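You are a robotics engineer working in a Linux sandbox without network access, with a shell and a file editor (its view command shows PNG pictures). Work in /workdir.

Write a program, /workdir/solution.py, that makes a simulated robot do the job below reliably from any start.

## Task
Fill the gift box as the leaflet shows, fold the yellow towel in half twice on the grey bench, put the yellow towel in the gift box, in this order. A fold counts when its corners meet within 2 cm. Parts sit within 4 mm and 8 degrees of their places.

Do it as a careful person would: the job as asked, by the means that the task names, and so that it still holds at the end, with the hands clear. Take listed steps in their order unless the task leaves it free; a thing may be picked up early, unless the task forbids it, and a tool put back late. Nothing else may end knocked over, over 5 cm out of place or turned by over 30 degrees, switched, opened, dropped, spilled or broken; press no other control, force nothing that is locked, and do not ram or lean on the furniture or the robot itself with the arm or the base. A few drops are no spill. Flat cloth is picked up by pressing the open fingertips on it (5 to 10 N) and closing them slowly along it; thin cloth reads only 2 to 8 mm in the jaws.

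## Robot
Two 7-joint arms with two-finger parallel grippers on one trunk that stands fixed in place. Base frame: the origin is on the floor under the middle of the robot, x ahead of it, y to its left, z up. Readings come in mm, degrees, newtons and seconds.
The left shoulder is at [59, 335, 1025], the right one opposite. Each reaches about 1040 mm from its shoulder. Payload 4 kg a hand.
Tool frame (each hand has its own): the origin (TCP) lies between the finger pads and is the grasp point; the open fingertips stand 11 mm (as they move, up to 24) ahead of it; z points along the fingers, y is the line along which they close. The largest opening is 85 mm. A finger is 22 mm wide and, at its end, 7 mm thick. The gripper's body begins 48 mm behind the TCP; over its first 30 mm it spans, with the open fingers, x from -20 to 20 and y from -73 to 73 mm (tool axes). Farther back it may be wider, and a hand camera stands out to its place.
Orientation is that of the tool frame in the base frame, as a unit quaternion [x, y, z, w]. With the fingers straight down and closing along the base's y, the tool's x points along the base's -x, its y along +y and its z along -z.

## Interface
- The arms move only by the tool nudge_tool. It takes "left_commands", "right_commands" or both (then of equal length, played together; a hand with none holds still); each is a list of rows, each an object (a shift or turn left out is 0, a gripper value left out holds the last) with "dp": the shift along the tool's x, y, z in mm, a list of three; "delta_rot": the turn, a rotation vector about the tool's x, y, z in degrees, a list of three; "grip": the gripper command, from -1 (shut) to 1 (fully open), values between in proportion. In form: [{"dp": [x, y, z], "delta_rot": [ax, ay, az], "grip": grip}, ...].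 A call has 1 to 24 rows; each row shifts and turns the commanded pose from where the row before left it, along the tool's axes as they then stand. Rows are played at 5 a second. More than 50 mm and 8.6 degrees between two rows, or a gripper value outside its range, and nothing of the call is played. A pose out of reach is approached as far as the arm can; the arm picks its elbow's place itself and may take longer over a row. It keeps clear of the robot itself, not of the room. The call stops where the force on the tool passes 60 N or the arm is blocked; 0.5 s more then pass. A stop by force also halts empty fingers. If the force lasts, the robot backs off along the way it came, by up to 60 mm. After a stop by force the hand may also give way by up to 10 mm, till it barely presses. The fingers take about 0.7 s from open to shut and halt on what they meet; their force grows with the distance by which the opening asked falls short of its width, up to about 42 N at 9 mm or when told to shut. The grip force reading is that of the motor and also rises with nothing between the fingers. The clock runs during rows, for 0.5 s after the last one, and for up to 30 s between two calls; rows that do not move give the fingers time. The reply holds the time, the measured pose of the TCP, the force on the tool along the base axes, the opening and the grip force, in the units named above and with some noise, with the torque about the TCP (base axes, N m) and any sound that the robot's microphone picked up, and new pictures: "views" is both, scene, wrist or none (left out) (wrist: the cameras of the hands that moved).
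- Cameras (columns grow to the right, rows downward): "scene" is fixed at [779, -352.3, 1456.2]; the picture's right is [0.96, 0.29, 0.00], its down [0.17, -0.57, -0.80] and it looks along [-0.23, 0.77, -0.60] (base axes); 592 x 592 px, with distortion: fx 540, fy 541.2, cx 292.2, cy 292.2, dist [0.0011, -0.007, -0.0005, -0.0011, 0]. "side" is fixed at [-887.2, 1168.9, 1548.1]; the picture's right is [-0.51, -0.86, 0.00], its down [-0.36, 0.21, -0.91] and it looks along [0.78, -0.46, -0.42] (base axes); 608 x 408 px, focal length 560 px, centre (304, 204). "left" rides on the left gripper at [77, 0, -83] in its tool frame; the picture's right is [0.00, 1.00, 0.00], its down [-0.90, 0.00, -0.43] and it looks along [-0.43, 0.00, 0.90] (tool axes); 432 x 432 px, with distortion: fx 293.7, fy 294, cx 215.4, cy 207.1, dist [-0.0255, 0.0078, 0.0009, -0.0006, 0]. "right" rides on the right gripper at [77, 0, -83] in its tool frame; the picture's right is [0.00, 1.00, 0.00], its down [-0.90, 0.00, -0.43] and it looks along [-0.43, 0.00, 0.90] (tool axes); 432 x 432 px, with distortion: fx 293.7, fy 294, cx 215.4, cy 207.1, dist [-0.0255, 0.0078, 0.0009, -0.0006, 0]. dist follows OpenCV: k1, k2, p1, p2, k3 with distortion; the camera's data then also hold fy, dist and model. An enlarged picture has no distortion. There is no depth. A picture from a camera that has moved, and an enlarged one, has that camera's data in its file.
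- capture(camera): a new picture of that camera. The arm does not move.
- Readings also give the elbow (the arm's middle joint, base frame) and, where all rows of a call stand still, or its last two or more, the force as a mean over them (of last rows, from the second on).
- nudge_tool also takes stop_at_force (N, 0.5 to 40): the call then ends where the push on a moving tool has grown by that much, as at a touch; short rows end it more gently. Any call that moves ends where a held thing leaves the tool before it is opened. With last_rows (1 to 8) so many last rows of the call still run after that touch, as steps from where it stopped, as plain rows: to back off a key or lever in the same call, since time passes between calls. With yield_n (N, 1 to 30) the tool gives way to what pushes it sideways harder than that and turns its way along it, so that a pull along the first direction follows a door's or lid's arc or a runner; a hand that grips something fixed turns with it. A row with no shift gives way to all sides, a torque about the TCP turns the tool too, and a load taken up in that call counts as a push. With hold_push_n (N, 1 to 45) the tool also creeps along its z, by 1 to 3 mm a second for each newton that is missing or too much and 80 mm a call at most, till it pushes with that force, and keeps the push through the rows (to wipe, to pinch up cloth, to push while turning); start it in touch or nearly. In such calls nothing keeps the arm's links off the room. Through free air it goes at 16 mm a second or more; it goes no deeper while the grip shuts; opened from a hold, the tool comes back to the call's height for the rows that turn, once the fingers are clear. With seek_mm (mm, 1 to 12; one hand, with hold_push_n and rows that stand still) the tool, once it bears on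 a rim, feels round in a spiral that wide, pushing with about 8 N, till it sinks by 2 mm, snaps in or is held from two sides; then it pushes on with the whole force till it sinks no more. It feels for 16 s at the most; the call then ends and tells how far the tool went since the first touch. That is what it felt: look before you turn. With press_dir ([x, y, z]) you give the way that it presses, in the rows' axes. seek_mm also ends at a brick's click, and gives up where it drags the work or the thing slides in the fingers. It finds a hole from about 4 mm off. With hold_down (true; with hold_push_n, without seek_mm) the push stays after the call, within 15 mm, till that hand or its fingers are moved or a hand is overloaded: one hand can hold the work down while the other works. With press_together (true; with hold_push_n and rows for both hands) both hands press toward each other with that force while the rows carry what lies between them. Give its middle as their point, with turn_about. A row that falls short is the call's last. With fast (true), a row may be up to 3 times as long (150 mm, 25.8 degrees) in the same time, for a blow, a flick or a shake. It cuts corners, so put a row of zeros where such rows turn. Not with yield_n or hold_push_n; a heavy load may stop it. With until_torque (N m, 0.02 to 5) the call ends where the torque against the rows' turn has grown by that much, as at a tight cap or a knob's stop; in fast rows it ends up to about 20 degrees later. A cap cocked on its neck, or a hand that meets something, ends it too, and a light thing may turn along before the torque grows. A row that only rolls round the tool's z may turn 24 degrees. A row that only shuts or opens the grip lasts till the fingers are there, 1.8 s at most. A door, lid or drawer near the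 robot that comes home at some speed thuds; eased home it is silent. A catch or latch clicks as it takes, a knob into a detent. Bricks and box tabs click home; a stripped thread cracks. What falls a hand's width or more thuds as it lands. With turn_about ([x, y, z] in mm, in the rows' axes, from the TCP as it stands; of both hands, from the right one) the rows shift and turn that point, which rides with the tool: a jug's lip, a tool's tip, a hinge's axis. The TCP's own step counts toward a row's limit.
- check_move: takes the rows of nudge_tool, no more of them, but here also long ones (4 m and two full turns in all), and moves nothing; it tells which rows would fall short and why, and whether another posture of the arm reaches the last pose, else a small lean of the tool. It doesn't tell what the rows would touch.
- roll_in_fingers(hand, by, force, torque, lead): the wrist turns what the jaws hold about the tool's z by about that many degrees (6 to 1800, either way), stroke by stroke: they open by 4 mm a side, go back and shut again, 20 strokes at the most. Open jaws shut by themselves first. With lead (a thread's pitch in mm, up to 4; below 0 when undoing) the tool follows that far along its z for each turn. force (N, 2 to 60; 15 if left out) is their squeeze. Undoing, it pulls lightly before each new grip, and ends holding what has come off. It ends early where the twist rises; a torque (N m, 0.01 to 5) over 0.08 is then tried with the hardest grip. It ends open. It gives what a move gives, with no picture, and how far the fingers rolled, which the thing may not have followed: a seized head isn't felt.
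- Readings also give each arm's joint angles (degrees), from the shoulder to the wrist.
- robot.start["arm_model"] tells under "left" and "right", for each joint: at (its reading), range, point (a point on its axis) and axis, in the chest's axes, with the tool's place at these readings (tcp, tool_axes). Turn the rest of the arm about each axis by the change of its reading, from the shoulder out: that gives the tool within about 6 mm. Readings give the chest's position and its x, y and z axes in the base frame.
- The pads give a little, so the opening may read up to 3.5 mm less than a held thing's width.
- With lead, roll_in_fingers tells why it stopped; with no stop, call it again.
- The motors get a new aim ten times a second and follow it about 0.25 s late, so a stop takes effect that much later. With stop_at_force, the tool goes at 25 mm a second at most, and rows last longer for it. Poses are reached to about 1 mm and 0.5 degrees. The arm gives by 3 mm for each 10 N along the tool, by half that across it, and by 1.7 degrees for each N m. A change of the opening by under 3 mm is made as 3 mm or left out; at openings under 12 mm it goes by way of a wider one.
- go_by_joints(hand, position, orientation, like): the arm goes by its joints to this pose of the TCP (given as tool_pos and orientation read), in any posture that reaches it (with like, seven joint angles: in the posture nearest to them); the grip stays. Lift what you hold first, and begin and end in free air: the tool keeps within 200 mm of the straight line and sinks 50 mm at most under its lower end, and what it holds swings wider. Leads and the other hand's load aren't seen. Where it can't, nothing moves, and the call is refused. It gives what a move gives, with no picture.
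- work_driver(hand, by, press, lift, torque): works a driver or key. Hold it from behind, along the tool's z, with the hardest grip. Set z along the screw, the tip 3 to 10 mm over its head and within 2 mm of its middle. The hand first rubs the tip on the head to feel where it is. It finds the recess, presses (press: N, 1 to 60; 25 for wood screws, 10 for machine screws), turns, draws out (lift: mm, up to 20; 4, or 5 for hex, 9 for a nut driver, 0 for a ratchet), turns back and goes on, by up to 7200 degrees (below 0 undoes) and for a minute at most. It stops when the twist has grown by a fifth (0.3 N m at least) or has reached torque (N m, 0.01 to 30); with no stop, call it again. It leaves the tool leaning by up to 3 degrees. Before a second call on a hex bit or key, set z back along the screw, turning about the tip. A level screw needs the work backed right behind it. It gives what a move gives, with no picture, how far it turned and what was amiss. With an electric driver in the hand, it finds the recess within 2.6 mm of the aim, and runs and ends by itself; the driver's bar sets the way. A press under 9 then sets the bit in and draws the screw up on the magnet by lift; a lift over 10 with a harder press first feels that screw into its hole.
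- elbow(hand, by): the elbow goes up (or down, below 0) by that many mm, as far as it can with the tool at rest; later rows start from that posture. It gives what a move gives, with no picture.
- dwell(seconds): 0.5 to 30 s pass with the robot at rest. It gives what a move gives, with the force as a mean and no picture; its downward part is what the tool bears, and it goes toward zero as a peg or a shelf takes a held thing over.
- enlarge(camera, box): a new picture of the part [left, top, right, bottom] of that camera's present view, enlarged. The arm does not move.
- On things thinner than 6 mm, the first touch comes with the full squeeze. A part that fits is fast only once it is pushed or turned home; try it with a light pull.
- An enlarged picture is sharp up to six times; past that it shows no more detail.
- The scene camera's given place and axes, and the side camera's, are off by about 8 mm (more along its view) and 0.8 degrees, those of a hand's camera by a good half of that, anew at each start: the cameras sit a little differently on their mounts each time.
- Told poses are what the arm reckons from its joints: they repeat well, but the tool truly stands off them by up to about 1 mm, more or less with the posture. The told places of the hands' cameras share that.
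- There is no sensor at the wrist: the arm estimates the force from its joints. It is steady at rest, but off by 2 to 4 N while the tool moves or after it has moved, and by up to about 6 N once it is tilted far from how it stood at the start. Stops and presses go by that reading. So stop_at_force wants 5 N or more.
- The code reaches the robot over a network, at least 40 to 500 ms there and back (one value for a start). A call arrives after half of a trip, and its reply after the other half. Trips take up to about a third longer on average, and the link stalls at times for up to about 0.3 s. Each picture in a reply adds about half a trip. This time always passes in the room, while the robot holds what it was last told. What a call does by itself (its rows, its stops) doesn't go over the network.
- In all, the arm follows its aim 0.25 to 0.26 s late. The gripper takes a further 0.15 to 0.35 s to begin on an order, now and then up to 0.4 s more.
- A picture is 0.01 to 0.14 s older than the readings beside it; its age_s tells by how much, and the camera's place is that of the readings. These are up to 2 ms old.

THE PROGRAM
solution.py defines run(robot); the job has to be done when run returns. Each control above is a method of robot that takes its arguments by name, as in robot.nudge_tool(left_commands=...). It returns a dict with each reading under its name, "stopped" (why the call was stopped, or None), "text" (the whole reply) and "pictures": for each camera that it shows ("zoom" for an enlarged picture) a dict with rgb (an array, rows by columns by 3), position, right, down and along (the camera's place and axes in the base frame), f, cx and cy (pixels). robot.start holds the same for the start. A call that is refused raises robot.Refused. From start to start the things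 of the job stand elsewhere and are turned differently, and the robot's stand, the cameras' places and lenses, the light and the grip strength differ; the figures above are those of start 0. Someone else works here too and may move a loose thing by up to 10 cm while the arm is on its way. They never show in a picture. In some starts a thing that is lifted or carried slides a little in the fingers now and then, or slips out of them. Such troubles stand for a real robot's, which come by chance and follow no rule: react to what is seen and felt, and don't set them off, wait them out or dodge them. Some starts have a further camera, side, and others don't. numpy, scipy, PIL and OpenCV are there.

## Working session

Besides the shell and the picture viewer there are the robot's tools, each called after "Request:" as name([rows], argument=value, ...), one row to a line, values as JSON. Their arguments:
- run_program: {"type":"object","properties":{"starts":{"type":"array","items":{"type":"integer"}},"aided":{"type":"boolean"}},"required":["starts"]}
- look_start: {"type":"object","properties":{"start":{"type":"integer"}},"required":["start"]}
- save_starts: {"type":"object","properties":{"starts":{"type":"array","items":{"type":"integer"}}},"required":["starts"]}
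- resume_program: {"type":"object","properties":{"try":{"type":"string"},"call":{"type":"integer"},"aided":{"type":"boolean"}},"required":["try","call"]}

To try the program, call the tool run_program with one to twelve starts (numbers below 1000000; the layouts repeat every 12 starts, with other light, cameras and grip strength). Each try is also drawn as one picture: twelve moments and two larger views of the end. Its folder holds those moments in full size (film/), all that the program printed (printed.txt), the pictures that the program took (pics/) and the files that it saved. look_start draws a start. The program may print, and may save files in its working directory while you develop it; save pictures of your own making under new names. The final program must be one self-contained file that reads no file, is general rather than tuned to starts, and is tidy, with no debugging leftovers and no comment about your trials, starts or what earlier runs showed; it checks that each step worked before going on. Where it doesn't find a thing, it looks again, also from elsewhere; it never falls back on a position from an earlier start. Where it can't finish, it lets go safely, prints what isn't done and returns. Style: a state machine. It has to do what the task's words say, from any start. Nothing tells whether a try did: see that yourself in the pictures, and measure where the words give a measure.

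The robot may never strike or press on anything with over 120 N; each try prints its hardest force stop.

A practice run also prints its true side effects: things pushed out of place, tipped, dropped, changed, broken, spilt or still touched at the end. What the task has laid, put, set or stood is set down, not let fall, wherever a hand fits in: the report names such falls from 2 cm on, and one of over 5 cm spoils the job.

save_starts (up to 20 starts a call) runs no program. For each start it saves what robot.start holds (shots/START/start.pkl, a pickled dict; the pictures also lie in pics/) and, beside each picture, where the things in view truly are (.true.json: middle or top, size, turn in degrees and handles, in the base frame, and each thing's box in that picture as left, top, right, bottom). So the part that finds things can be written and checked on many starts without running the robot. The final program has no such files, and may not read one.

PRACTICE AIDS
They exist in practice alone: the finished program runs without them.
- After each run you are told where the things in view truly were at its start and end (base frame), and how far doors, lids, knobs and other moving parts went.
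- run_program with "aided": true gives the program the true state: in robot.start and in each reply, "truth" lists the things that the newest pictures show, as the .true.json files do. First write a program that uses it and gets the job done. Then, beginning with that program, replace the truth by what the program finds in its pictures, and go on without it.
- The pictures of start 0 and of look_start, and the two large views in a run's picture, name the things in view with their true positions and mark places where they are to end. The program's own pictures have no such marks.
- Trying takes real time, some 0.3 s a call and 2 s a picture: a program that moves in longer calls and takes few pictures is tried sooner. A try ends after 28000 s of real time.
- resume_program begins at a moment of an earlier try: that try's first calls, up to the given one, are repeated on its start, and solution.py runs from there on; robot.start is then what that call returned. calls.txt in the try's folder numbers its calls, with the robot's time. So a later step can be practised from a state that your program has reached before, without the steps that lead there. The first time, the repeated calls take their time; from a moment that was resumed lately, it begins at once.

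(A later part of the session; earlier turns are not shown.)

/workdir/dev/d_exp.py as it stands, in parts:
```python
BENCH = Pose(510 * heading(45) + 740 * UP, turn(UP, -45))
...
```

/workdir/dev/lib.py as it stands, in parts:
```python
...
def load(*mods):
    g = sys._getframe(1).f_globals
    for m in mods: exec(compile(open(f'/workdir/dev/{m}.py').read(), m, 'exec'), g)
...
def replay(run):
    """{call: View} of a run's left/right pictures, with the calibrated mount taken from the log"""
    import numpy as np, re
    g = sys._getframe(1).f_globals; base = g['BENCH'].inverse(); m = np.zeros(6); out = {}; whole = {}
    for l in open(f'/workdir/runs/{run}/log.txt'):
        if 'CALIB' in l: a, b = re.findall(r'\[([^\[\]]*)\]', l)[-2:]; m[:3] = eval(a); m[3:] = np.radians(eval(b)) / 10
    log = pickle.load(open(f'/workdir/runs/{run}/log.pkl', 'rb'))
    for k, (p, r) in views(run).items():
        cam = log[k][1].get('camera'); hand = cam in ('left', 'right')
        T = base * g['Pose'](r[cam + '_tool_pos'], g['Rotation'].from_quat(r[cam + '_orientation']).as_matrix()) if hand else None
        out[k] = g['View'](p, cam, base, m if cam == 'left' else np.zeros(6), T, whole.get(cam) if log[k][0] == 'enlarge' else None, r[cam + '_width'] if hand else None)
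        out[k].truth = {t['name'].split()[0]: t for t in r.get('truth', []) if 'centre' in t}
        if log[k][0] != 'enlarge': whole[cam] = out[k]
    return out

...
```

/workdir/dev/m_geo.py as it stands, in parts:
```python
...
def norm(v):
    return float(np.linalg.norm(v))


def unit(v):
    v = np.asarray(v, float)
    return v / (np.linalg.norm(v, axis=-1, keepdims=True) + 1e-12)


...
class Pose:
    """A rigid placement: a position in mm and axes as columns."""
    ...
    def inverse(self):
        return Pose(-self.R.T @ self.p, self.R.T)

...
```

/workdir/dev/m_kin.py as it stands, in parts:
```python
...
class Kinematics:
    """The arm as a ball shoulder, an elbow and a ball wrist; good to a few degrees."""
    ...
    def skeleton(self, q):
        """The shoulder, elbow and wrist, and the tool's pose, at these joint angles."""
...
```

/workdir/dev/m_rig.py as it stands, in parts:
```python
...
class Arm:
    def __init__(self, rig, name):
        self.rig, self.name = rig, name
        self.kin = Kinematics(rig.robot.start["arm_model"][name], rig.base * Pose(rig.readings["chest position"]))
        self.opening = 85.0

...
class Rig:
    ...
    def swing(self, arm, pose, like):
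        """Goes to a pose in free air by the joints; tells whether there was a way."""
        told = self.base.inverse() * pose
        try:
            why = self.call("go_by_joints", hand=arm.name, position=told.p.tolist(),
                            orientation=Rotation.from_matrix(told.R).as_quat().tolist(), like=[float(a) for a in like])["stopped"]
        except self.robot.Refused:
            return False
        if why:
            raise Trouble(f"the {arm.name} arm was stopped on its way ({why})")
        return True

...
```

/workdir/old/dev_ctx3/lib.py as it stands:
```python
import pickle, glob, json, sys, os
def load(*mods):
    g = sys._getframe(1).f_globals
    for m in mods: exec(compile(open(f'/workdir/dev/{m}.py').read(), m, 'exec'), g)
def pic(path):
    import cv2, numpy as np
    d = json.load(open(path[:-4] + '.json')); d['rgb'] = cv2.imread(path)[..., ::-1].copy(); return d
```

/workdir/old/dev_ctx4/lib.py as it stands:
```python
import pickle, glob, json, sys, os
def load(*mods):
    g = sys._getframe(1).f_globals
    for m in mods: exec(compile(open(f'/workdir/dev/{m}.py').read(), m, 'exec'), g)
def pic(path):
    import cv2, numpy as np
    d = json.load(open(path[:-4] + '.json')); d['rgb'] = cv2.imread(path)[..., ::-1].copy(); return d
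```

```bash
cd /workdir && cat dev/m_part.py
```

```text
# ---------------------------------------------------------------- solids

class Solid:
    """A block about its middle or, with `foot` (its lower diameter), a round body that may have a `bore` in its top."""

    def __init__(self, size, foot=None, bore=None, bevel=0.0):
        self.half, self.foot, self.bore, self.bevel = np.array(size, float) / 2, foot, bore, bevel

    def radius(self, z):
        return self.half[0] + (self.foot / 2 - self.half[0]) * np.clip(0.5 - z / (2 * self.half[2]), 0, 1)

    def distance(self, q):
        """How far these points, in the solid's own frame, are outside it."""
        if self.foot:
            d = np.stack([np.hypot(q[..., 0], q[..., 1]) - self.radius(q[..., 2]), np.abs(q[..., 2]) - self.half[2]], axis=-1)
        else:
            d = np.abs(q) - self.half
        return np.linalg.norm(np.maximum(d, 0), axis=-1) + np.minimum(d.max(axis=-1), 0)

    def skin(self, step, open_below=False):
        """Points spread evenly over the surface, and at each the outward normal times the area it stands for."""
        def spread(low, high, shift=0.5):
            count = max(1, round((high - low) / step))
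            return low + (np.arange(count) + shift) * (high - low) / count, (high - low) / count

        points, areas, h = [], [], self.half
        if self.foot:
            heights, dz = spread(-h[2], h[2])
            rings = [(self.radius(z), z, dz, 0.0) for z in heights]
            for end in (-1, 1)[open_below:]:
                radii, dr = spread(0, self.radius(end * h[2]))
                rings += [(r, end * h[2], 0.0, end * dr) for r in radii]
            for i, (r, z, side, face) in enumerate(rings):
                arcs, ds = spread(0, 2 * math.pi * r, 0.618 * i % 1)
                out = np.column_stack([np.cos(arcs / r), np.sin(arcs / r), 0 * arcs])
                points.append(r * out + z * UP)
                areas.append(ds * (side * (out - UP * (h[0] - self.foot / 2) / (2 * h[2])) + face * UP))
        else:
            for i, j, k in ((0, 1, 2), (1, 2, 0), (2, 0, 1)):
                (u, du), (v, dv) = spread(-h[j], h[j]), spread(-h[k], h[k])
                for end in (-1, 1):
                    face = np.full((len(u) * len(v), 3), end * h[i])
                    face[:, j], face[:, k] = np.repeat(u, len(v)), np.tile(v, len(u))
                    points.append(face), areas.append(np.tile(np.eye(3)[i] * end * du * dv, (len(face), 1)))
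        return np.vstack(points).astype(np.float32), np.vstack(areas).astype(np.float32)

    def edges(self, eye, open_below=False):
        """Points on the edges and outlines that show from the eye, and the way these run there."""
        h, t, lines = self.half, np.linspace(-0.85, 0.85, 14), []
        if self.foot:
            out = np.array([heading(a) for a in range(0, 360, 10)])
            for end in (-1, 1):
                rim = (self.radius(end * h[2]) - self.bevel) * out + end * (h[2] - self.bevel) * UP
                shows = (((eye - rim) * out).sum(axis=1) > 0) | (end * eye[2] > h[2] and not (open_below and end < 0))
                lines.append((rim[shows], np.cross(UP, out[shows])))
            if self.bore and eye[2] > h[2]:
                lines.append((self.bore / 2 * out + h[2] * UP, np.cross(UP, out)))
            ratio = (h[0] + (h[0] - self.foot / 2) * (eye[2] - h[2]) / (2 * h[2])) / max(math.hypot(*eye[:2]), 1e-6)
            for side in (-1, 1) if abs(ratio) < 0.9 else ():
                way = heading(azimuth(eye) + side * math.degrees(math.acos(ratio)))
                lines.append((np.outer(self.radius(t * h[2]), way) + np.outer(t * h[2], UP), np.tile(UP, (len(t), 1))))
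        else:
            for i, j, k in ((0, 1, 2), (1, 2, 0), (2, 0, 1)):
                for a, b in ((-1, -1), (1, -1), (1, 1), (-1, 1)):
                    if a * eye[j] > h[j] or b * eye[k] > h[k]:
                        points = np.zeros((len(t), 3))
                        points[:, i], points[:, j], points[:, k] = t * h[i], a * (h[j] - self.bevel), b * (h[k] - self.bevel)
                        lines.append((points, np.tile(np.eye(3)[i], (len(t), 1))))
        return [np.vstack(column) for column in zip(*lines)]

    def corners(self):
        if self.foot:
            return np.array([heading(a) * self.radius(z) + z * UP for z in (-self.half[2], self.half[2]) for a in range(0, 360, 10)])
        return np.array([[a, b, c] for c in (-1, 1) for a, b in ((-1, -1), (1, -1), (1, 1), (-1, 1))]) * self.half


class Part:
    """One of the things for the box; `paint` is the piece of it that has its colour, with its middle `lift` mm up."""

    def __init__(self, colour, title, solid, paint=None, lift=0.0):
        self.colour, self.title, self.solid, self.paint, self.lift = colour, title, solid, paint or solid, lift
        self.reversible = paint is None and solid.foot in (None, 2 * solid.half[0])
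        step = math.sqrt(np.abs(self.paint.skin(3.0)[1]).sum()) / 30
        self.skins = [self.paint.skin(s, open_below=bool(paint)) for s in (2.0 * step, step)]
        self.sides = [column[np.abs(unit(self.skins[1][1])[:, 2]) < 0.5] for column in self.skins[1]]

    def edges(self, eye):
        points, ways = self.solid.edges(eye)
        if self.paint is self.solid:
            return points, ways
        cap, cap_ways = self.paint.edges(eye - self.lift * UP, open_below=True)
        body = points[:, 2] < self.lift - self.paint.half[2]
        return np.vstack([points[body], cap + self.lift * UP]), np.vstack([ways[body], cap_ways])


def face_paint_stick(colour):
    return Part(colour, f"{colour} face paint stick", Solid((19, 19, 70), 19, bevel=0.5), Solid((19, 19, 29), 19, bevel=0.5), 20.5)


# In the order in which the leaflet has them go in.
PARTS = [Part("green", "sticker roll", Solid((43, 43, 46), 43, 18)), Part("orange", "souvenir cup", Solid((42, 42, 62), 37.4, 36, 0.3)),
         Part("pink", "bead box", Solid((44, 20, 60), bevel=0.35)), Part("purple", "pin box", Solid((40, 30, 50), bevel=0.35)),
         *map(face_paint_stick, ("blue", "red", "teal", "black"))]


# ---------------------------------------------------------------- seeing the parts

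def painted(view, corner_sets, margin):
    """The pixels that these convex bodies cover, widened by `margin` pixels."""
    mask = np.zeros(view.rgb.shape[:2], np.uint8)
    for corners in corner_sets:
        hull = cv2.convexHull(np.clip(view.project(corners), -4000, 4000).round().astype(np.int32))
        cv2.fillConvexPoly(mask, hull, 1)
        cv2.polylines(mask, [hull], True, 1, 1 + 2 * round(margin))
    return mask > 0


@cached
def behind_fingers(view):
    if view.tool is None:
        return np.zeros(view.rgb.shape[:2], bool)
    return painted(view, [view.tool.apply(piece) for piece in finger_pieces(view.opening)], view.f[0] / 130)


@cached
def off_bench(view):
    """The pixels outside the bench's top, which is the largest patch of plain grey."""
    if view.whole:
        pixels = np.stack(np.meshgrid(*map(np.arange, view.size)), axis=-1)
        return sample(off_bench(view.whole).astype(np.float32), view.whole.project(view.pose.p + 1e4 * view.rays(pixels))) > 0.5
    _, saturation, value = shades(view)
    labels, _ = ndimage.label(ndimage.binary_opening((saturation < 0.2) & (value > 0.68), iterations=3))
    patch = np.argwhere(labels == np.bincount(labels[labels > 0], minlength=1).argmax())[:, ::-1].astype(np.int32)
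    return cv2.fillConvexPoly(np.ones(labels.shape, np.uint8), cv2.convexHull(patch), 0) > 0


@cached
def evidence(view, part):
    """1 where a pixel has the part's colour, -1 where it shows something behind it, near 0 where it cannot tell."""
    colour, gap = part.colour, 1 + 2 * round(part.paint.half.min() * view.f[0] / 1000)
    own = cv2.morphologyEx(tint(view, colour), cv2.MORPH_CLOSE, np.ones((gap, gap), np.uint8))
    others = [tint(view, other.colour) for other in PARTS if other.colour not in (colour, "black")]
    unsure = np.maximum.reduce([*others, ramp(0.33 - shades(view)[2], 0.1) * (colour != "black")])
    told = own - (1 - own) * (1 - 0.85 * unsure)
    if colour in ("black", "green"):
        told[off_bench(view)] = np.minimum(told[off_bench(view)], -0.05)
    told[behind_fingers(view)] = 0
    return told


def coverage(view, image, skin, p, R):
    """The image summed over the picture of this skin (in mm2) at each of these places; also the picture's whole area."""
    (points, areas), camera = skin, view.pose
    turned, middle = (camera.R.T @ R).astype(np.float32), camera.local(p).astype(np.float32)
    q = points @ turned.transpose(0, 2, 1) + middle[:, None]
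    depth = np.maximum(q[..., 2], 20)
    facing = -(np.einsum("mi,mij->mj", middle, turned) @ areas.T + (areas * points).sum(axis=1))
    pixels = q[..., :2] / depth[..., None] * view.f.astype(np.float32) + view.c.astype(np.float32)
    weight = np.maximum(facing, 0) * (np.median(depth[:, 0]) ** 2 / depth ** 3)
    return (weight * sample(image, pixels)).sum(axis=1), weight.sum(axis=1)


def scores(views, part, p, R, fine=True):
    """How much of the part's colour its painted piece covers at each of these places, less what else it covers."""
    return sum(coverage(view, evidence(view, part), part.skins[fine], p, R)[0] for view in views)


def agreement(view, part, pose):
    """The share of the part's painted piece that the view can tell about, and the share that shows its colour.

    The flat end of a black cap mirrors the light and tells nothing."""
    told, place = evidence(view, part), (pose.apply(part.lift * UP)[None], pose.R[None])
    skin = part.sides if part.colour == "black" else part.skins[1]
    seen, right = (coverage(view, image, skin, *place)[0][0] for image in (np.abs(told), np.maximum(told, 0)))
    area = coverage(view, told, part.skins[1], *place)[1][0]
    return float(seen / area), float(right / area)


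def settle(views, part, pose, shift, spin, rounds=14, count=90):
    """The best place near this one for the painted piece; `shift` (mm) and `spin` (deg) are the spreads by axis."""
    random, spread = np.random.default_rng(0), np.r_[np.broadcast_to(shift, 3), np.radians(np.broadcast_to(spin, 3))]
    mean, root = np.zeros(6), np.diag(spread)
    for i in range(rounds):
        x = mean + random.standard_normal((count, 6)) @ root.T
        score = scores(views, part, pose.p + x[:, :3], Rotation.from_rotvec(x[:, 3:]).as_matrix() @ pose.R, i > rounds / 2)
        best = x[np.argsort(-score)[:count // 6]]
        scatter = 0.7 * (best - mean).T @ (best - mean) / len(best) + 0.3 * root @ root.T
        mean, root = best.mean(axis=0), np.linalg.cholesky(scatter + 1e-12 * np.eye(6))
    pose = pose.nudged(mean)
    return float(scores(views, part, pose.p[None], pose.R[None])[0]), pose


def resting_turns(part):
    """The ways in which the part may stand or lie."""
    faces = [np.eye(3), turn([0, 1, 0], 90), turn([1, 0, 0], 90)]
    if part.solid.foot:
        return np.array([faces[0], *(turn(UP, a) @ turn([0, 1, 0], tilt) for tilt, step in ((20, 60), (90, 15)) for a in range(0, 360, step))])
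    return np.array([turn(UP, a) @ face for face in faces for a in range(0, 180, 15)])


def blobs(views, part, low, high, count=2):
    """The middles of the places within this region that have the part's colour in all views."""
    grid = np.stack(np.meshgrid(*(np.arange(a, b, 6.0) for a, b in zip(low, high)), indexing="ij"), axis=-1)
    votes = np.array([sample(evidence(view, part), view.project(grid)) for view in views])
    solid = ((np.maximum(votes, 0).sum(axis=0) > 1.3) & (votes.min(axis=0) > -0.5)) * votes.sum(axis=0)
    size = part.paint.half.mean() / 10
    score = ndimage.gaussian_filter(solid, size, mode="constant") - ndimage.gaussian_filter(solid, 2 * size, mode="constant")
    peaks = (score == ndimage.maximum_filter(score, 9)) & (score > 0.1)
    return grid[peaks][np.argsort(-score[peaks])[:count]]


def first_fits(views, part, middle):
    """Scores and poses of the painted piece near this point, with no guess at how it is turned."""
    turns = resting_turns(part)
    shifts = np.array([[x, y, z] for x in (-5, 0, 5) for y in (-5, 0, 5) for z in (-7, 0, 7)], float)
    rough = scores(views, part, np.tile(middle + shifts, (len(turns), 1)), np.repeat(turns, len(shifts), axis=0), False).reshape(len(turns), -1)
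    starts = []
    for i in np.argsort(-rough.max(axis=1)):
        if part.solid.foot:
            new = all(turns[i][:, 2] @ start.R[:, 2] < 0.8 for start in starts)
        else:
            new = all(np.abs(np.diag(turns[i].T @ start.R)).min() < 0.8 for start in starts)
        if new and len(starts) < 5:
            starts.append(Pose(middle + shifts[rough[i].argmax()], turns[i]))
    return [settle(views, part, start, 3.5, 8.0, 9, 54) for start in starts]


@cached
def log_colour(view):
    return np.log(balanced(view) + 25).astype(np.float32)


def edge_offsets(view, part, pose, reach):
    """The part's edge points in the view, the way across each edge, how far along that way it is seen, and how clearly."""
    points, ways = part.edges(pose.local(view.pose.p))
    points = pose.apply(points)
    across = unit(np.cross(points - view.pose.p, ways @ pose.R.T))
    t, step = np.linspace(-reach - 1, reach + 1, 41, retstep=True)
    pixels = view.project(points[:, None] + t[:, None] * across[:, None])
    change = np.linalg.norm(ndimage.gaussian_filter1d(sample(log_colour(view), pixels), 0.3 / step, axis=1, order=1), axis=2) / step
    rows, i = np.arange(len(points)), (change * np.exp(-0.5 * (t / reach) ** 2))[:, 3:-3].argmax(axis=1) + 3
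    a, b, c = change[rows, i - 1], change[rows, i], change[rows, i + 1]
    offsets = t[i] + step * np.clip((a - c) / np.minimum(2 * (a - 2 * b + c), -1e-6), -2, 2)
    shown = view.inside(pixels, 1).all(axis=1) & (sample(behind_fingers(view).astype(np.float32), pixels[:, 20:21])[:, 0] < 0.5)
    clarity = np.clip((b - 0.05) / 0.2, 0, 1) * np.where((b >= a) & (b >= c), 1.0, 0.3)
    return points[shown], across[shown], offsets[shown], clarity[shown]


def refine(views, part, pose, freedom, slack=1.0, reaches=(4.0, 3.0, 2.0, 1.5, 1.0, 0.7), start=()):
    """Fits the part's edges to the pictures; returns its pose and the share of its edge points that agree.

    The rows of `freedom` are the shifts (mm) and turns (rad) that are to be expected; each view may be off by `slack` mm."""
    count, x = len(freedom), np.zeros(len(freedom) + 3 * len(views))
    x[:len(start)] = start
    for reach in reaches:
        rows, offsets, weights, fitted = [], [], [], pose.nudged(x[:count] @ freedom)
        for i, view in enumerate(views):
            own = slice(count + 3 * i, count + 3 * i + 3)
            placed = fitted.shifted(slack * x[own])
            points, across, offset, weight = edge_offsets(view, part, placed, reach)
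            row = np.zeros((len(points), len(x)))
            row[:, :count], row[:, own] = np.hstack([across, np.cross(points - placed.p, across)]) @ freedom.T, slack * across
            rows.append(row), offsets.append(offset), weights.append(weight)
        J, offsets, weights, step = np.vstack(rows), np.concatenate(offsets), np.concatenate(weights), np.zeros(len(x))
        for softness in (0.8, 0.5, 0.3, 0.3):
            w = 2.0 * weights / (1 + ((offsets - J @ step) / (softness * reach)) ** 2)
            step = np.linalg.solve(J.T * w @ J + np.eye(len(x)), J.T * w @ offsets - x)
        x += step
    return pose.nudged(x[:count] @ freedom), float(weights[np.abs(offsets - J @ step) < 0.35].sum() / max(len(offsets), 30))


FREE = np.diag([5.0, 5.0, 5.0, 0.2, 0.2, 0.2])
SLIDING = FREE[[0, 1, 5]]
OVER = Pose([0, 0, 0], turn([1, 0, 0], 180))


def lowest(part, pose):
    return pose.apply(part.solid.corners())[:, 2].min()


def merit(views, part, pose):
    """From 0 to 2, how well the edges and the colour of a part at rest agree with the views; also the refined pose."""
    pose, edges = refine(views, part, pose, FREE)
    seen, right = np.sum([agreement(view, part, pose) for view in views], axis=0)
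    low, tilt = lowest(part, pose), angle_between(pose.R[:, 2], UP)
    unlikely = 0.05 * max(0.0, -4 - low) + np.clip(0.02 * (low - 13), 0, 0.2) + 0.15 * (30 < tilt < 70 or tilt > 110)
    return edges + right / max(seen, 1.6) - unlikely, pose


def best_fit(views, closeups, part, middle):
    """The merit and the pose of the part whose colour shows at this point."""
    fits = sorted(first_fits(views, part, middle), key=lambda fit: -fit[0])
    poses = [pose * Pose(-part.lift * UP) for score, pose in fits[:4] if score >= min(0.7 * fits[0][0], fits[0][0])]
    poses += [poses[0] * Pose(2 * part.lift * UP) * OVER] if part.solid.foot else []
    poses += [Pose(poses[0].p, frame(UP, np.cross(poses[0].R[:, 1], UP)))] if abs(poses[0].R[2, 2]) > 0.9 else []
    fits = [merit(closeups, part, pose) for pose in poses]
    note(part.colour, [round(float(f[0]), 2) for f in fits])  #D
    best, pose = max(fits, key=lambda fit: fit[0])
    return best, pose * OVER if part.reversible and pose.R[2, 2] < 0 else pose


def in_fingers(view, part, pose, way, doubt):
    """The pose of the held part, which may have slid this way and turned between the pads; `doubt` weighs against that."""
    closing, still, reaches = view.tool.R[:, 1], np.zeros(3), (3.0, 2.0, 1.2, 0.7)
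    freedom = np.array([[*5.0 * way, *still], [*0.04 * np.cross(closing, pose.p - view.tool.p), *0.04 * closing],
                        [*0.3 * np.cross(closing, way), *still], [*0.4 * closing, *still]])
    firm, edges = refine([view], part, pose, freedom * [[0.1], [0.05], [1], [1]], 0.0, reaches[1:])
    fits = [refine([view], part, pose, freedom, 0.0, reaches, (slide, swing)) for slide in range(-3, 4) for swing in range(-6, 7, 3)]
    slid, better = max(fits, key=lambda fit: fit[1] - 0.01 * norm(fit[0].p - pose.p) - 0.01 * turn_between(fit[0].R, pose.R))
    note('HOLD', f'{edges:.2f} {better:.2f}', view.tool.R.T @ (firm.p - pose.p), view.tool.R.T @ (slid.p - pose.p), turn_between(slid.R, pose.R))  #D
    return slid if better > max(edges + doubt, 0.35) else firm if edges > 0.35 else pose


def is_gone(view, part, pose):
    seen, right = agreement(view, part, pose)
    return seen > 0.4 and right < 0.38 * seen


def lettering(views, part, pose):
    """How much more it looks as if a box's lettered end were its top than its bottom (mm2 of face in view)."""
    points, areas = part.skins[1]
    inner = (np.abs(points[:, :2]) < 0.75 * part.solid.half[:2]).all(axis=1)
    total = 0.0
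    for view in views:
        pale = ramp(0.3 - shades(view)[1], 0.1) * ~behind_fingers(view) - 0.1 * tint(view, part.colour)
        for end in (-1, 1):
            face = inner & (end * areas[:, 2] > 0)
            if end * unit(pose.local(view.pose.p))[2] > 0.25:
                total += 10 * end * coverage(view, pale.astype(np.float32), (points[face], areas[face]), pose.p[None], pose.R[None])[0][0]
    return total


def at_rest(views, part, pose):
    """The pose set exactly upright or flat, on the bench or the board, where it is nearly so."""
    if part.solid.foot and abs(pose.R[2, 2]) < 0.999:
        pose = Pose(pose.p, frame(pose.R[:, 2], -UP))
    axis = np.abs(pose.R[2]).argmax()
    up = pose.R[:, axis] * np.sign(pose.R[2, axis])
    tilt = angle_between(up, UP)
    if tilt < 3.0 and (axis == 2 or part.colour != "orange"):
        pose = Pose(pose.p, turn(np.cross(up, UP), tilt) @ pose.R)
    for floor in (0.0, BOARD_TOP):
        if abs(lowest(part, pose) - floor) < 3.5:
            return refine(views, part, pose.shifted((floor - lowest(part, pose)) * UP), SLIDING, reaches=(2.0, 1.0, 0.7))[0]
    return pose


# ---------------------------------------------------------------- seeing what else is in the way

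BOARD_TOP = 9.0


class Board:
    """The wooden board that the parts came on: a slab with four blocks."""

    pieces = [(Solid((130, 270, BOARD_TOP)), np.array([0, 0, BOARD_TOP / 2]))]
    pieces += [(Solid((32, 32, 14)), np.array([42.0, y, BOARD_TOP + 7])) for y in (-101.3, -33.8, 33.8, 101.3)]

    def edges(self, eye):
        found = [(solid.edges(eye - middle), middle) for solid, middle in self.pieces]
        return np.vstack([points + middle for (points, _), middle in found]), np.vstack([ways for (_, ways), _ in found])

    def find(self, views):
        def pattern(x, y):
            return 2.0 * ((np.abs(x) < 65) & (np.abs(y) < 135)) - ((np.abs(x) < 85) & (np.abs(y) < 155))

        score, pose = flat_matches(views[0], 2 * tint(views[0], "wood") - 1, BOARD_TOP, pattern)[0]
        fits = [refine(views, self, pose * Pose([0, 0, 0], turn(UP, a)), SLIDING, reaches=(7.0, 5.0, 3.0, 2.0)) for a in (0, 180)]
        note('BOARD', score, [round(f[1], 2) for f in fits])  #D
        return max(fits, key=lambda fit: fit[1])[0] if score > 22000 else None


def leaflet_obstacle(view):
    """A slab for the leaflet, which leans back from its lower edge at the back of the bench."""
    _, saturation, value = shades(view)
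    white = ndimage.binary_opening((value > 1.22) & (saturation < 0.15), iterations=2)
    points = view.on_level(np.argwhere(white)[:, ::-1], 0.0)
    points = points[(points[:, 1] > 330) & (points[:, 0] > -300)]
    if len(points) < 150:
        return []
    front = np.percentile(points[:, 1], 0.5)
    left = points[points[:, 1] < front + 60, 0].min()
    return [(Solid((450, 100, 330)), Pose([left + 215, front - 5, 0], turn([1, 0, 0], -30)) * Pose([0, 50, 150]))]


def heap_obstacle(view):
    """A block for the towel's heap."""
    try:
        ring = outline(view, 20.0)
    except Trouble:
        return []
    (x, y), size, yaw = cv2.minAreaRect(ring[:, :2].astype(np.float32))
    return [(Solid((size[0] - 15, size[1] - 15, 60)), Pose([x, y, 30], turn(UP, yaw)))]


def box_obstacles(box):
    pieces = [((101.2, 270, INSERT_TOP), -94.4, 0), ((290, 270, 4), 0, 0)]
    pieces += [wall for side in (-1, 1) for wall in (((3, 270, 36), side * 143.5, 0), ((290, 3, 36), 0, side * 133.5))]
    return [(Solid(size), box * Pose([x, y, size[2] / 2])) for size, x, y in pieces]
```

```bash
cd /workdir/dev && cat > t_sw.py <<'E'
from lib import *
load('m_geo','m_kin','m_rig','d_exp','m_col','m_out','m_box','m_part','m_hand')
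for run in ('032_start12','032_start14','032_start17','032_start19','032_start21','032_start20'):
    log=pickle.load(open(f'/workdir/runs/{run}/log.pkl','rb')); st=log[0][2]; base=BENCH.inverse()
    kin=Kinematics(st['arm_model']['left'], base*Pose(st['chest position']))
    prev=st; out=[]
    for i,(n,k,r) in enumerate(log[:700]):
        if n=='go_by_joints' and k['hand']=='left':
            q0,q1=np.array(prev['left_joint angles']),np.array(r['left_joint angles'])
            P=np.array([kin.skeleton(q0+t*(q1-q0))[1].p for t in np.linspace(0,1,21)])
            d=unit(P[-1]-P[0]); dev=np.linalg.norm(np.cross(P-P[0],d),axis=1).max()
            if np.abs(q1-q0).max()>100: out.append(f"{i} {q0.round().astype(int).tolist()}->{q1.round().astype(int).tolist()} dev {dev:.0f} sink {min(P[0,2],P[-1,2])-P[:,2].min():.0f} t {r['clock']-prev['clock']:.1f}".replace(', ',','))
        if 'left_joint angles' in r: prev=r
    print(run); print('\n'.join(out[:9]))
E
python3 t_sw.py; grep -h -B3 -A1 'REFUSED' ../runs/032_start17*/log.txt | cut -c1-200 | head -12
```

```text
032_start12

032_start14

032_start17
166 [-75,35,-59,92,18,75,10]->[18,60,-2,30,28,75,119] dev 115 sink 38 t 6.6
032_start19

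032_start21
499 [-107,-32,-65,115,-39,64,-151]->[18,36,-1,42,17,87,-62] dev 149 sink 0 t 7.1
032_start20
164 [-47,21,0,87,0,72,0]->[65,65,75,126,16,47,-112] dev 128 sink 122 t 9.2
[230 432.8] GRIP 18.7 for 19.0 15.6 [0.7, 0.1, -3.6] [-0.4, -0.0, -0.4]
[231 434.9]   . nudge  l[271.5, 565.6, 909.0] w18.7 F[0.1, -0.9, -3.3] J[-55, 33, -40, 108, -143, -78, 14]   (4s)
[232 436.3]   . nudge  l[286.8, 560.3, 969.9] w18.7 F[0.9, -0.7, -4.7] J[-56, 28, -43, 101, -147, -88, 18]   (2s)
[232 436.3] REFUSED go_by_joints it found no way there; nothing moved
[232 436.3] REFUSED go_by_joints it found no way there; nothing moved
[232 436.3] TROUBLE put_in the left arm finds no way to the place
[232 436.3] REFUSED go_by_joints it found no way there; nothing moved
[232 436.3] REFUSED go_by_joints it found no way there; nothing moved
[232 436.3] TROUBLE aim_again the left arm finds no way to the place
[232 436.3] REFUSED go_by_joints it found no way there; nothing moved
[232 436.3] REFUSED go_by_joints it found no way there; nothing moved
[232 436.3] TROUBLE put_down the left arm finds no way to the place
```

```bash
cd /workdir/dev && cat m_col.py m_out.py; for s in 14 19 21 20; do grep -h 'FINDBOX\| BOX \|TROUBLE' ../runs/032_start$s/log.txt | sed 's/np.float64//g' | cut -c1-110 | head -12; echo; done
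```

```text
# ---------------------------------------------------------------- colours

GREY = 150.0
# Hue, its leeway, and the least chroma (as a share of the bench's brightness) and saturation of each colour.
COLOURS = {"green": (126, 30, 0.15, 0.2), "orange": (21, 9.5, 0.2, 0.58), "pink": (334, 17, 0.2, 0.17), "purple": (268, 22, 0.1, 0.15),
           "blue": (224, 14, 0.14, 0.25), "red": (2, 12, 0.22, 0.33), "teal": (174, 26, 0.15, 0.25),
           "wood": (36, 6.5, 0.15, 0.24), "navy": (224, 16, 0.07, 0.3)}


def cached(function):
    def lookup(view, *key):
        if (function, *key) not in view.cache:
            view.cache[(function, *key)] = function(view, *key)
        return view.cache[(function, *key)]
    return lookup


def ramp(excess, width):
    return np.clip(0.5 + excess / width, 0, 1).astype(np.float32)


def sample(image, pixels):
    """The image's values at these places; zero outside it."""
    pixels = np.asarray(pixels, np.float32)
    flat = pixels.reshape(-1, pixels.shape[-2], 2)
    return cv2.remap(image, flat, None, cv2.INTER_LINEAR).reshape(pixels.shape[:-1] + image.shape[2:])


@cached
def balanced(view):
    """The picture as floats, with the colour cast taken out and the bench's grey at a fixed brightness."""
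    rgb = cv2.GaussianBlur(view.rgb, (0, 0), 0.7).astype(np.float32)
    if view.whole:
        grid = np.stack(np.meshgrid(*(np.arange(8, n - 8, 6) for n in view.size)), axis=-1)
        there = sample(balanced(view.whole), view.whole.project(view.pose.p + 1e4 * view.rays(grid)))
        return rgb * (there.mean(axis=(0, 1)) / sample(rgb, grid).mean(axis=(0, 1))).astype(np.float32)
    total = rgb.sum(axis=2) + 20
    grey = rgb[(np.ptp(rgb, axis=2) / total < 0.07) & (total > 200) & (rgb.max(axis=2) < 250)]
    if len(grey) < 500:
        return rgb
    return rgb / np.median(grey / grey.mean(axis=1, keepdims=True), axis=0) * np.float32(GREY / np.percentile(grey.mean(axis=1), 65))


@cached
def shades(view):
    """Hue, saturation and brightness."""
    return cv2.split(cv2.cvtColor(balanced(view).astype(np.float32) / GREY, cv2.COLOR_RGB2HSV))


@cached
def tint(view, name):
    """From 0 to 1: how surely each pixel has the named colour."""
    hue, saturation, value = shades(view)
    if name == "black":
        r, g, b = cv2.split(balanced(view) / GREY)
        return np.minimum.reduce([ramp(0.44 - value, 0.12), ramp(0.12 - saturation * value, 0.05), ramp(0.03 - g + (r + b) / 2, 0.02)])
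    if name == "white":
        return np.minimum(ramp(value - 1.12, 0.15), ramp(0.16 - saturation, 0.08))
    middle, leeway, chroma, least = COLOURS[name]
    return np.minimum.reduce([ramp(leeway - np.abs(wrap(hue - middle)), 4), ramp(saturation * value - chroma, 0.05), ramp(saturation - least, 0.08)])


def flat_matches(view, image, z, template, count=1, step=4.0):
    """The poses at which a flat pattern, template(x, y), best matches the image laid on the level z; best first."""
    reach = view.on_level(view.c, z)[:2] + np.array([[-560.0], [560.0]])
    x, y = np.meshgrid(*(np.arange(low, high, step) for low, high in reach.T))
    plan = sample(image, view.project(np.stack([x, y, np.full_like(x, z)], axis=-1)))
    u, v = np.meshgrid(*[np.arange(-220.0, 221.0, step)] * 2)
    found = []
    for yaw in range(0, 360, 4):
        c, s, _ = heading(yaw)
        score = cv2.matchTemplate(plan, template(c * u + s * v, c * v - s * u).astype(np.float32), cv2.TM_CCORR)
        _, best, _, corner = cv2.minMaxLoc(score)
        found.append((best * step ** 2, Pose([*(reach[0] + 220 + step * np.array(corner)), 0.0], turn(UP, yaw))))
    scores = np.array([score for score, _ in found])
    peaks = [match for match, top in zip(found, ndimage.maximum_filter1d(scores, 9, mode="wrap")) if match[0] == top]
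    return sorted(peaks, key=lambda match: -match[0])[:count]


# ---------------------------------------------------------------- seeing the towel

SHORT, LONG = 280.0, 420.0


def towel_mask(view):
    r, g, b = np.moveaxis(balanced(view), 2, 0)
    depth, hue = (g - b) / (g + 15), (g - b) / np.maximum(r - b, 1.0)
    sure = (depth > 0.5) & (hue > 0.55) & (hue < 1.4)
    likely = sure | ((depth > 0.2) & (hue > 0.68) & (hue < 1.4))
    likely |= (depth > 0.17) & (hue > 0.55) & (hue < 1.4) & (ndimage.distance_transform_edt(~ndimage.binary_opening(likely)) < 6)
    labels, n = ndimage.label(cv2.morphologyEx(likely.astype(np.uint8), cv2.MORPH_OPEN, np.ones((3, 3))))
    votes = np.bincount(labels[sure & (labels > 0)], minlength=2)
    if votes.max() < 60:
        raise Trouble("the towel is not in view")
    return ndimage.binary_fill_holes(labels == votes.argmax())


def contour(mask):
    return max(cv2.findContours(mask.astype(np.uint8), cv2.RETR_EXTERNAL, cv2.CHAIN_APPROX_NONE)[0], key=len)[:, 0].astype(float)


def resample(points, step):
    closed = np.vstack([points, points[:1]])
    s = np.concatenate([[0], np.cumsum(np.linalg.norm(np.diff(closed, axis=0), axis=1))])
    t = np.arange(0, s[-1], step)
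    return np.column_stack([np.interp(t, s, closed[:, i]) for i in range(points.shape[1])])


def outline(view, z):
    points = view.on_level(ndimage.gaussian_filter1d(contour(towel_mask(view)), 1.2, axis=0, mode="wrap"), z)
    if cv2.contourArea(points[:, :2].astype(np.float32), oriented=True) < 0:
        points = points[::-1]
    return resample(points, 2.0)


class Tip:
    """A convex corner of an outline, with the two edges that leave it."""

    def __init__(self, ring, i):
        self.edges, self.runs, self.paths, middles, self.bend = [], [], [], [], 0.0
        for way in (1, -1):
            path = ring[(i + way * np.arange(min(170, len(ring) // 2))) % len(ring)]
            near = path[3:17]
            d = np.linalg.svd(near - near.mean(axis=0))[2][0]
            d = d * np.sign(d @ (near[-1] - near[0]))
            self.bend = max(self.bend, np.abs((near - near.mean(axis=0)) @ np.cross(UP, d)).max())
            n = 17
            while n < len(path):
                chord = unit(path[n] - path[3])
                if np.abs((path[3:n] - path[3]) @ np.cross(UP, chord)).max() > 2.0 + 0.05 * n:
                    break
                n += 1
            self.edges.append(d), self.runs.append(2.0 * max(n - 3, 10)), self.paths.append(path), middles.append(near.mean(axis=0))
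        self.angle = angle_between(*self.edges)
        t = np.linalg.lstsq(np.column_stack([self.edges[0], -self.edges[1]]), middles[1] - middles[0], rcond=None)[0]
        self.p = middles[0] + t[0] * self.edges[0]
        self.blunt = norm(self.p - ring[i])
        if self.blunt > 5:
            self.p = ring[i]
        self.inward = unit(unit(self.paths[0][14] - self.p) + unit(self.paths[1][14] - self.p))
        self.flaw = abs(self.angle - 90) / 12 + max(0, self.blunt - 2.5) / 2 + max(0, self.bend - 0.8) / 1.0


def tips(ring):
    ahead, behind = unit(np.roll(ring, -8, axis=0) - ring), unit(ring - np.roll(ring, 8, axis=0))
    bend = np.degrees(np.arctan2(np.cross(behind, ahead)[:, 2], (behind * ahead).sum(axis=1)))
    peaks = np.flatnonzero((bend == ndimage.maximum_filter1d(bend, 13, mode="wrap")) & (bend > 45))
    return [Tip(ring, i) for i in peaks]


def near_end(ring):
    """The tips at the left and the right end of the side of the outline that faces the robot."""
    front = [t for t in tips(ring) if t.p[1] < ring[:, 1].min() + 110]
    if not front:
        return None, None
    return min(front, key=lambda t: 0.7 * t.p[1] + t.p[0]), min(front, key=lambda t: 0.7 * t.p[1] - t.p[0])


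def near_hem(ring):
    """The ends of a whole short hem that lies flat and faces the robot, or None."""
    a, b = near_end(ring)
    if a is None or not SHORT - 20 < norm(b.p - a.p) < SHORT + 25:
        return None
    hem = Pose(a.p, turn(UP, azimuth(b.p - a.p)))
    x, y, _ = hem.local(ring).T
    front = (x > 20) & (x < SHORT - 20) & (y < 50)
    sides = [(y > 15) & (y < 80) & (np.abs(x - end) < 60) for end in (0, SHORT)]
    if min(side.sum() for side in sides) < 15 or np.ptp(y[front]) > 14 or max(np.ptp(x[side]) for side in sides) > 20:
        return None
    slope, start = np.polyfit(x[front], y[front], 1)
    ends = [np.median(x[side & (y < 45)]) for side in sides]
    return [hem.apply([end, start + slope * end, 0]) for end in ends] if abs(ends[1] - ends[0] - SHORT) < 14 else None


class Oblong:
    """The rectangle that fits an outline: its frame at the near left corner, its size, and how well it is filled."""

    def __init__(self, ring):
        flat = ring[:, :2].astype(np.float32)
        R = turn(UP, (cv2.minAreaRect(flat)[2] + 45) % 90 - 45)
        for _ in range(2):
            local = ring @ R
            low, high = local.min(axis=0), local.max(axis=0)
            inner = (local > low + 0.12 * (high - low)) & (local < high - 0.12 * (high - low))
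            lower = local < (low + high) / 2
            sides = [[local[inner[:, 1 - i] & (lower[:, i] == first)] for first in (True, False)] for i in (0, 1)]
            slopes = [np.polyfit(side[:, 1 - i], side[:, i], 1)[0] * (1 if i else -1) for i in (0, 1) for side in sides[i]]
            R, fitted = R @ turn(UP, math.degrees(np.median(slopes))), R
        low, high = ([np.median(sides[i][k][:, i]) for i in (0, 1)] for k in (0, 1))
        self.frame, self.size = Pose(fitted @ [*low, 0.0], fitted), np.subtract(high, low)
        self.overall = np.ptp(local[:, :2], axis=0)
        self.fill = cv2.contourArea(flat) / self.overall.prod()
[4 10.5] FINDBOX [((0.88), 284), ((0.09), 274), ((0.06), 280)]
[4 10.5] BOX [334.6, 180.4, 0.0] 174.6
[195 342.1] TROUBLE put_in the left arm finds no way to the place
[198 346.3] FINDBOX [((0.91), 96), ((0.2), 133), ((0.08), 102)]
[198 346.3] BOX [335.0, 184.2, 0.0] 174.4
[260 448.0] FINDBOX [((0.82), 61), ((0.45), 60), ((0.35), 51)]
[260 448.0] BOX [335.0, 184.8, 0.0] 174.4

[4 10.0] FINDBOX [((0.55), 270), ((0.07), 281), ((0.11), 227)]
[4 10.0] BOX [416.6, 197.5, 0.0] 66.1
[159 236.6] FINDBOX [((0.93), 191), ((0.08), 181), ((0.16), 186)]
[159 236.6] BOX [423.4, 197.1, 0.0] 66.4
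[279 428.0] FINDBOX [((0.88), 59), ((0.31), 51), ((0.52), 54)]
[279 428.0] BOX [423.8, 196.7, 0.0] 66.4

[4 9.6] FINDBOX [((0.55), 284), ((0.05), 284), ((0.03), 283)]
[4 9.6] BOX [375.8, 197.4, 0.0] 150.9
[120 176.8] TROUBLE put_in the left arm finds no way to the place
[123 180.3] FINDBOX [((0.87), 158), ((0.13), 224), ((0.04), 189)]
[123 180.3] BOX [376.0, 200.7, 0.0] 151.2
[124 185.8] TROUBLE aim_again the left arm finds no way to the place
[346 488.2] FINDBOX [((0.58), 57), ((0.45), 55), ((0.1), 59)]
[346 488.2] BOX [384.4, 215.0, 0.0] 151.1
[400 555.6] TROUBLE put_in the box is not where it was
[403 559.5] FINDBOX [((0.31), 118), ((0.17), 199), ((0.07), 115)]
[406 563.2] FINDBOX [((0.51), 176), ((0.07), 198), ((0.05), 112)]
[406 563.2] BOX [376.6, 200.5, 0.0] 151.2

[4 10.8] FINDBOX [((0.57), 284), ((0.07), 284), ((0.09), 269)]
[4 10.8] BOX [348.4, 211.1, 0.0] -1.2
[72 108.4] TROUBLE put_in the sticker roll slipped from the fingers
[163 256.5] TROUBLE set_aside the left arm finds no way to the place
[221 349.0] FINDBOX [((0.95), 157), ((0.06), 157), ((0.09), 148)]
[221 349.0] BOX [350.8, 203.8, 0.0] -0.3
[367 565.5] FINDBOX [((0.35), 54), ((0.15), 60), ((0.21), 52)]
[370 569.0] FINDBOX [((0.43), 61), ((0.31), 51), ((0.29), 51)]
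[370 569.0] BOX [351.1, 252.8, 0.0] -0.6
[822 1539.2] TROUBLE take the sticker roll slipped from the fingers
[1535 3211.0] TROUBLE set_aside the sticker roll slipped from the fingers
[1600 3347.1] TROUBLE set_aside the sticker roll slipped from the fingers
```

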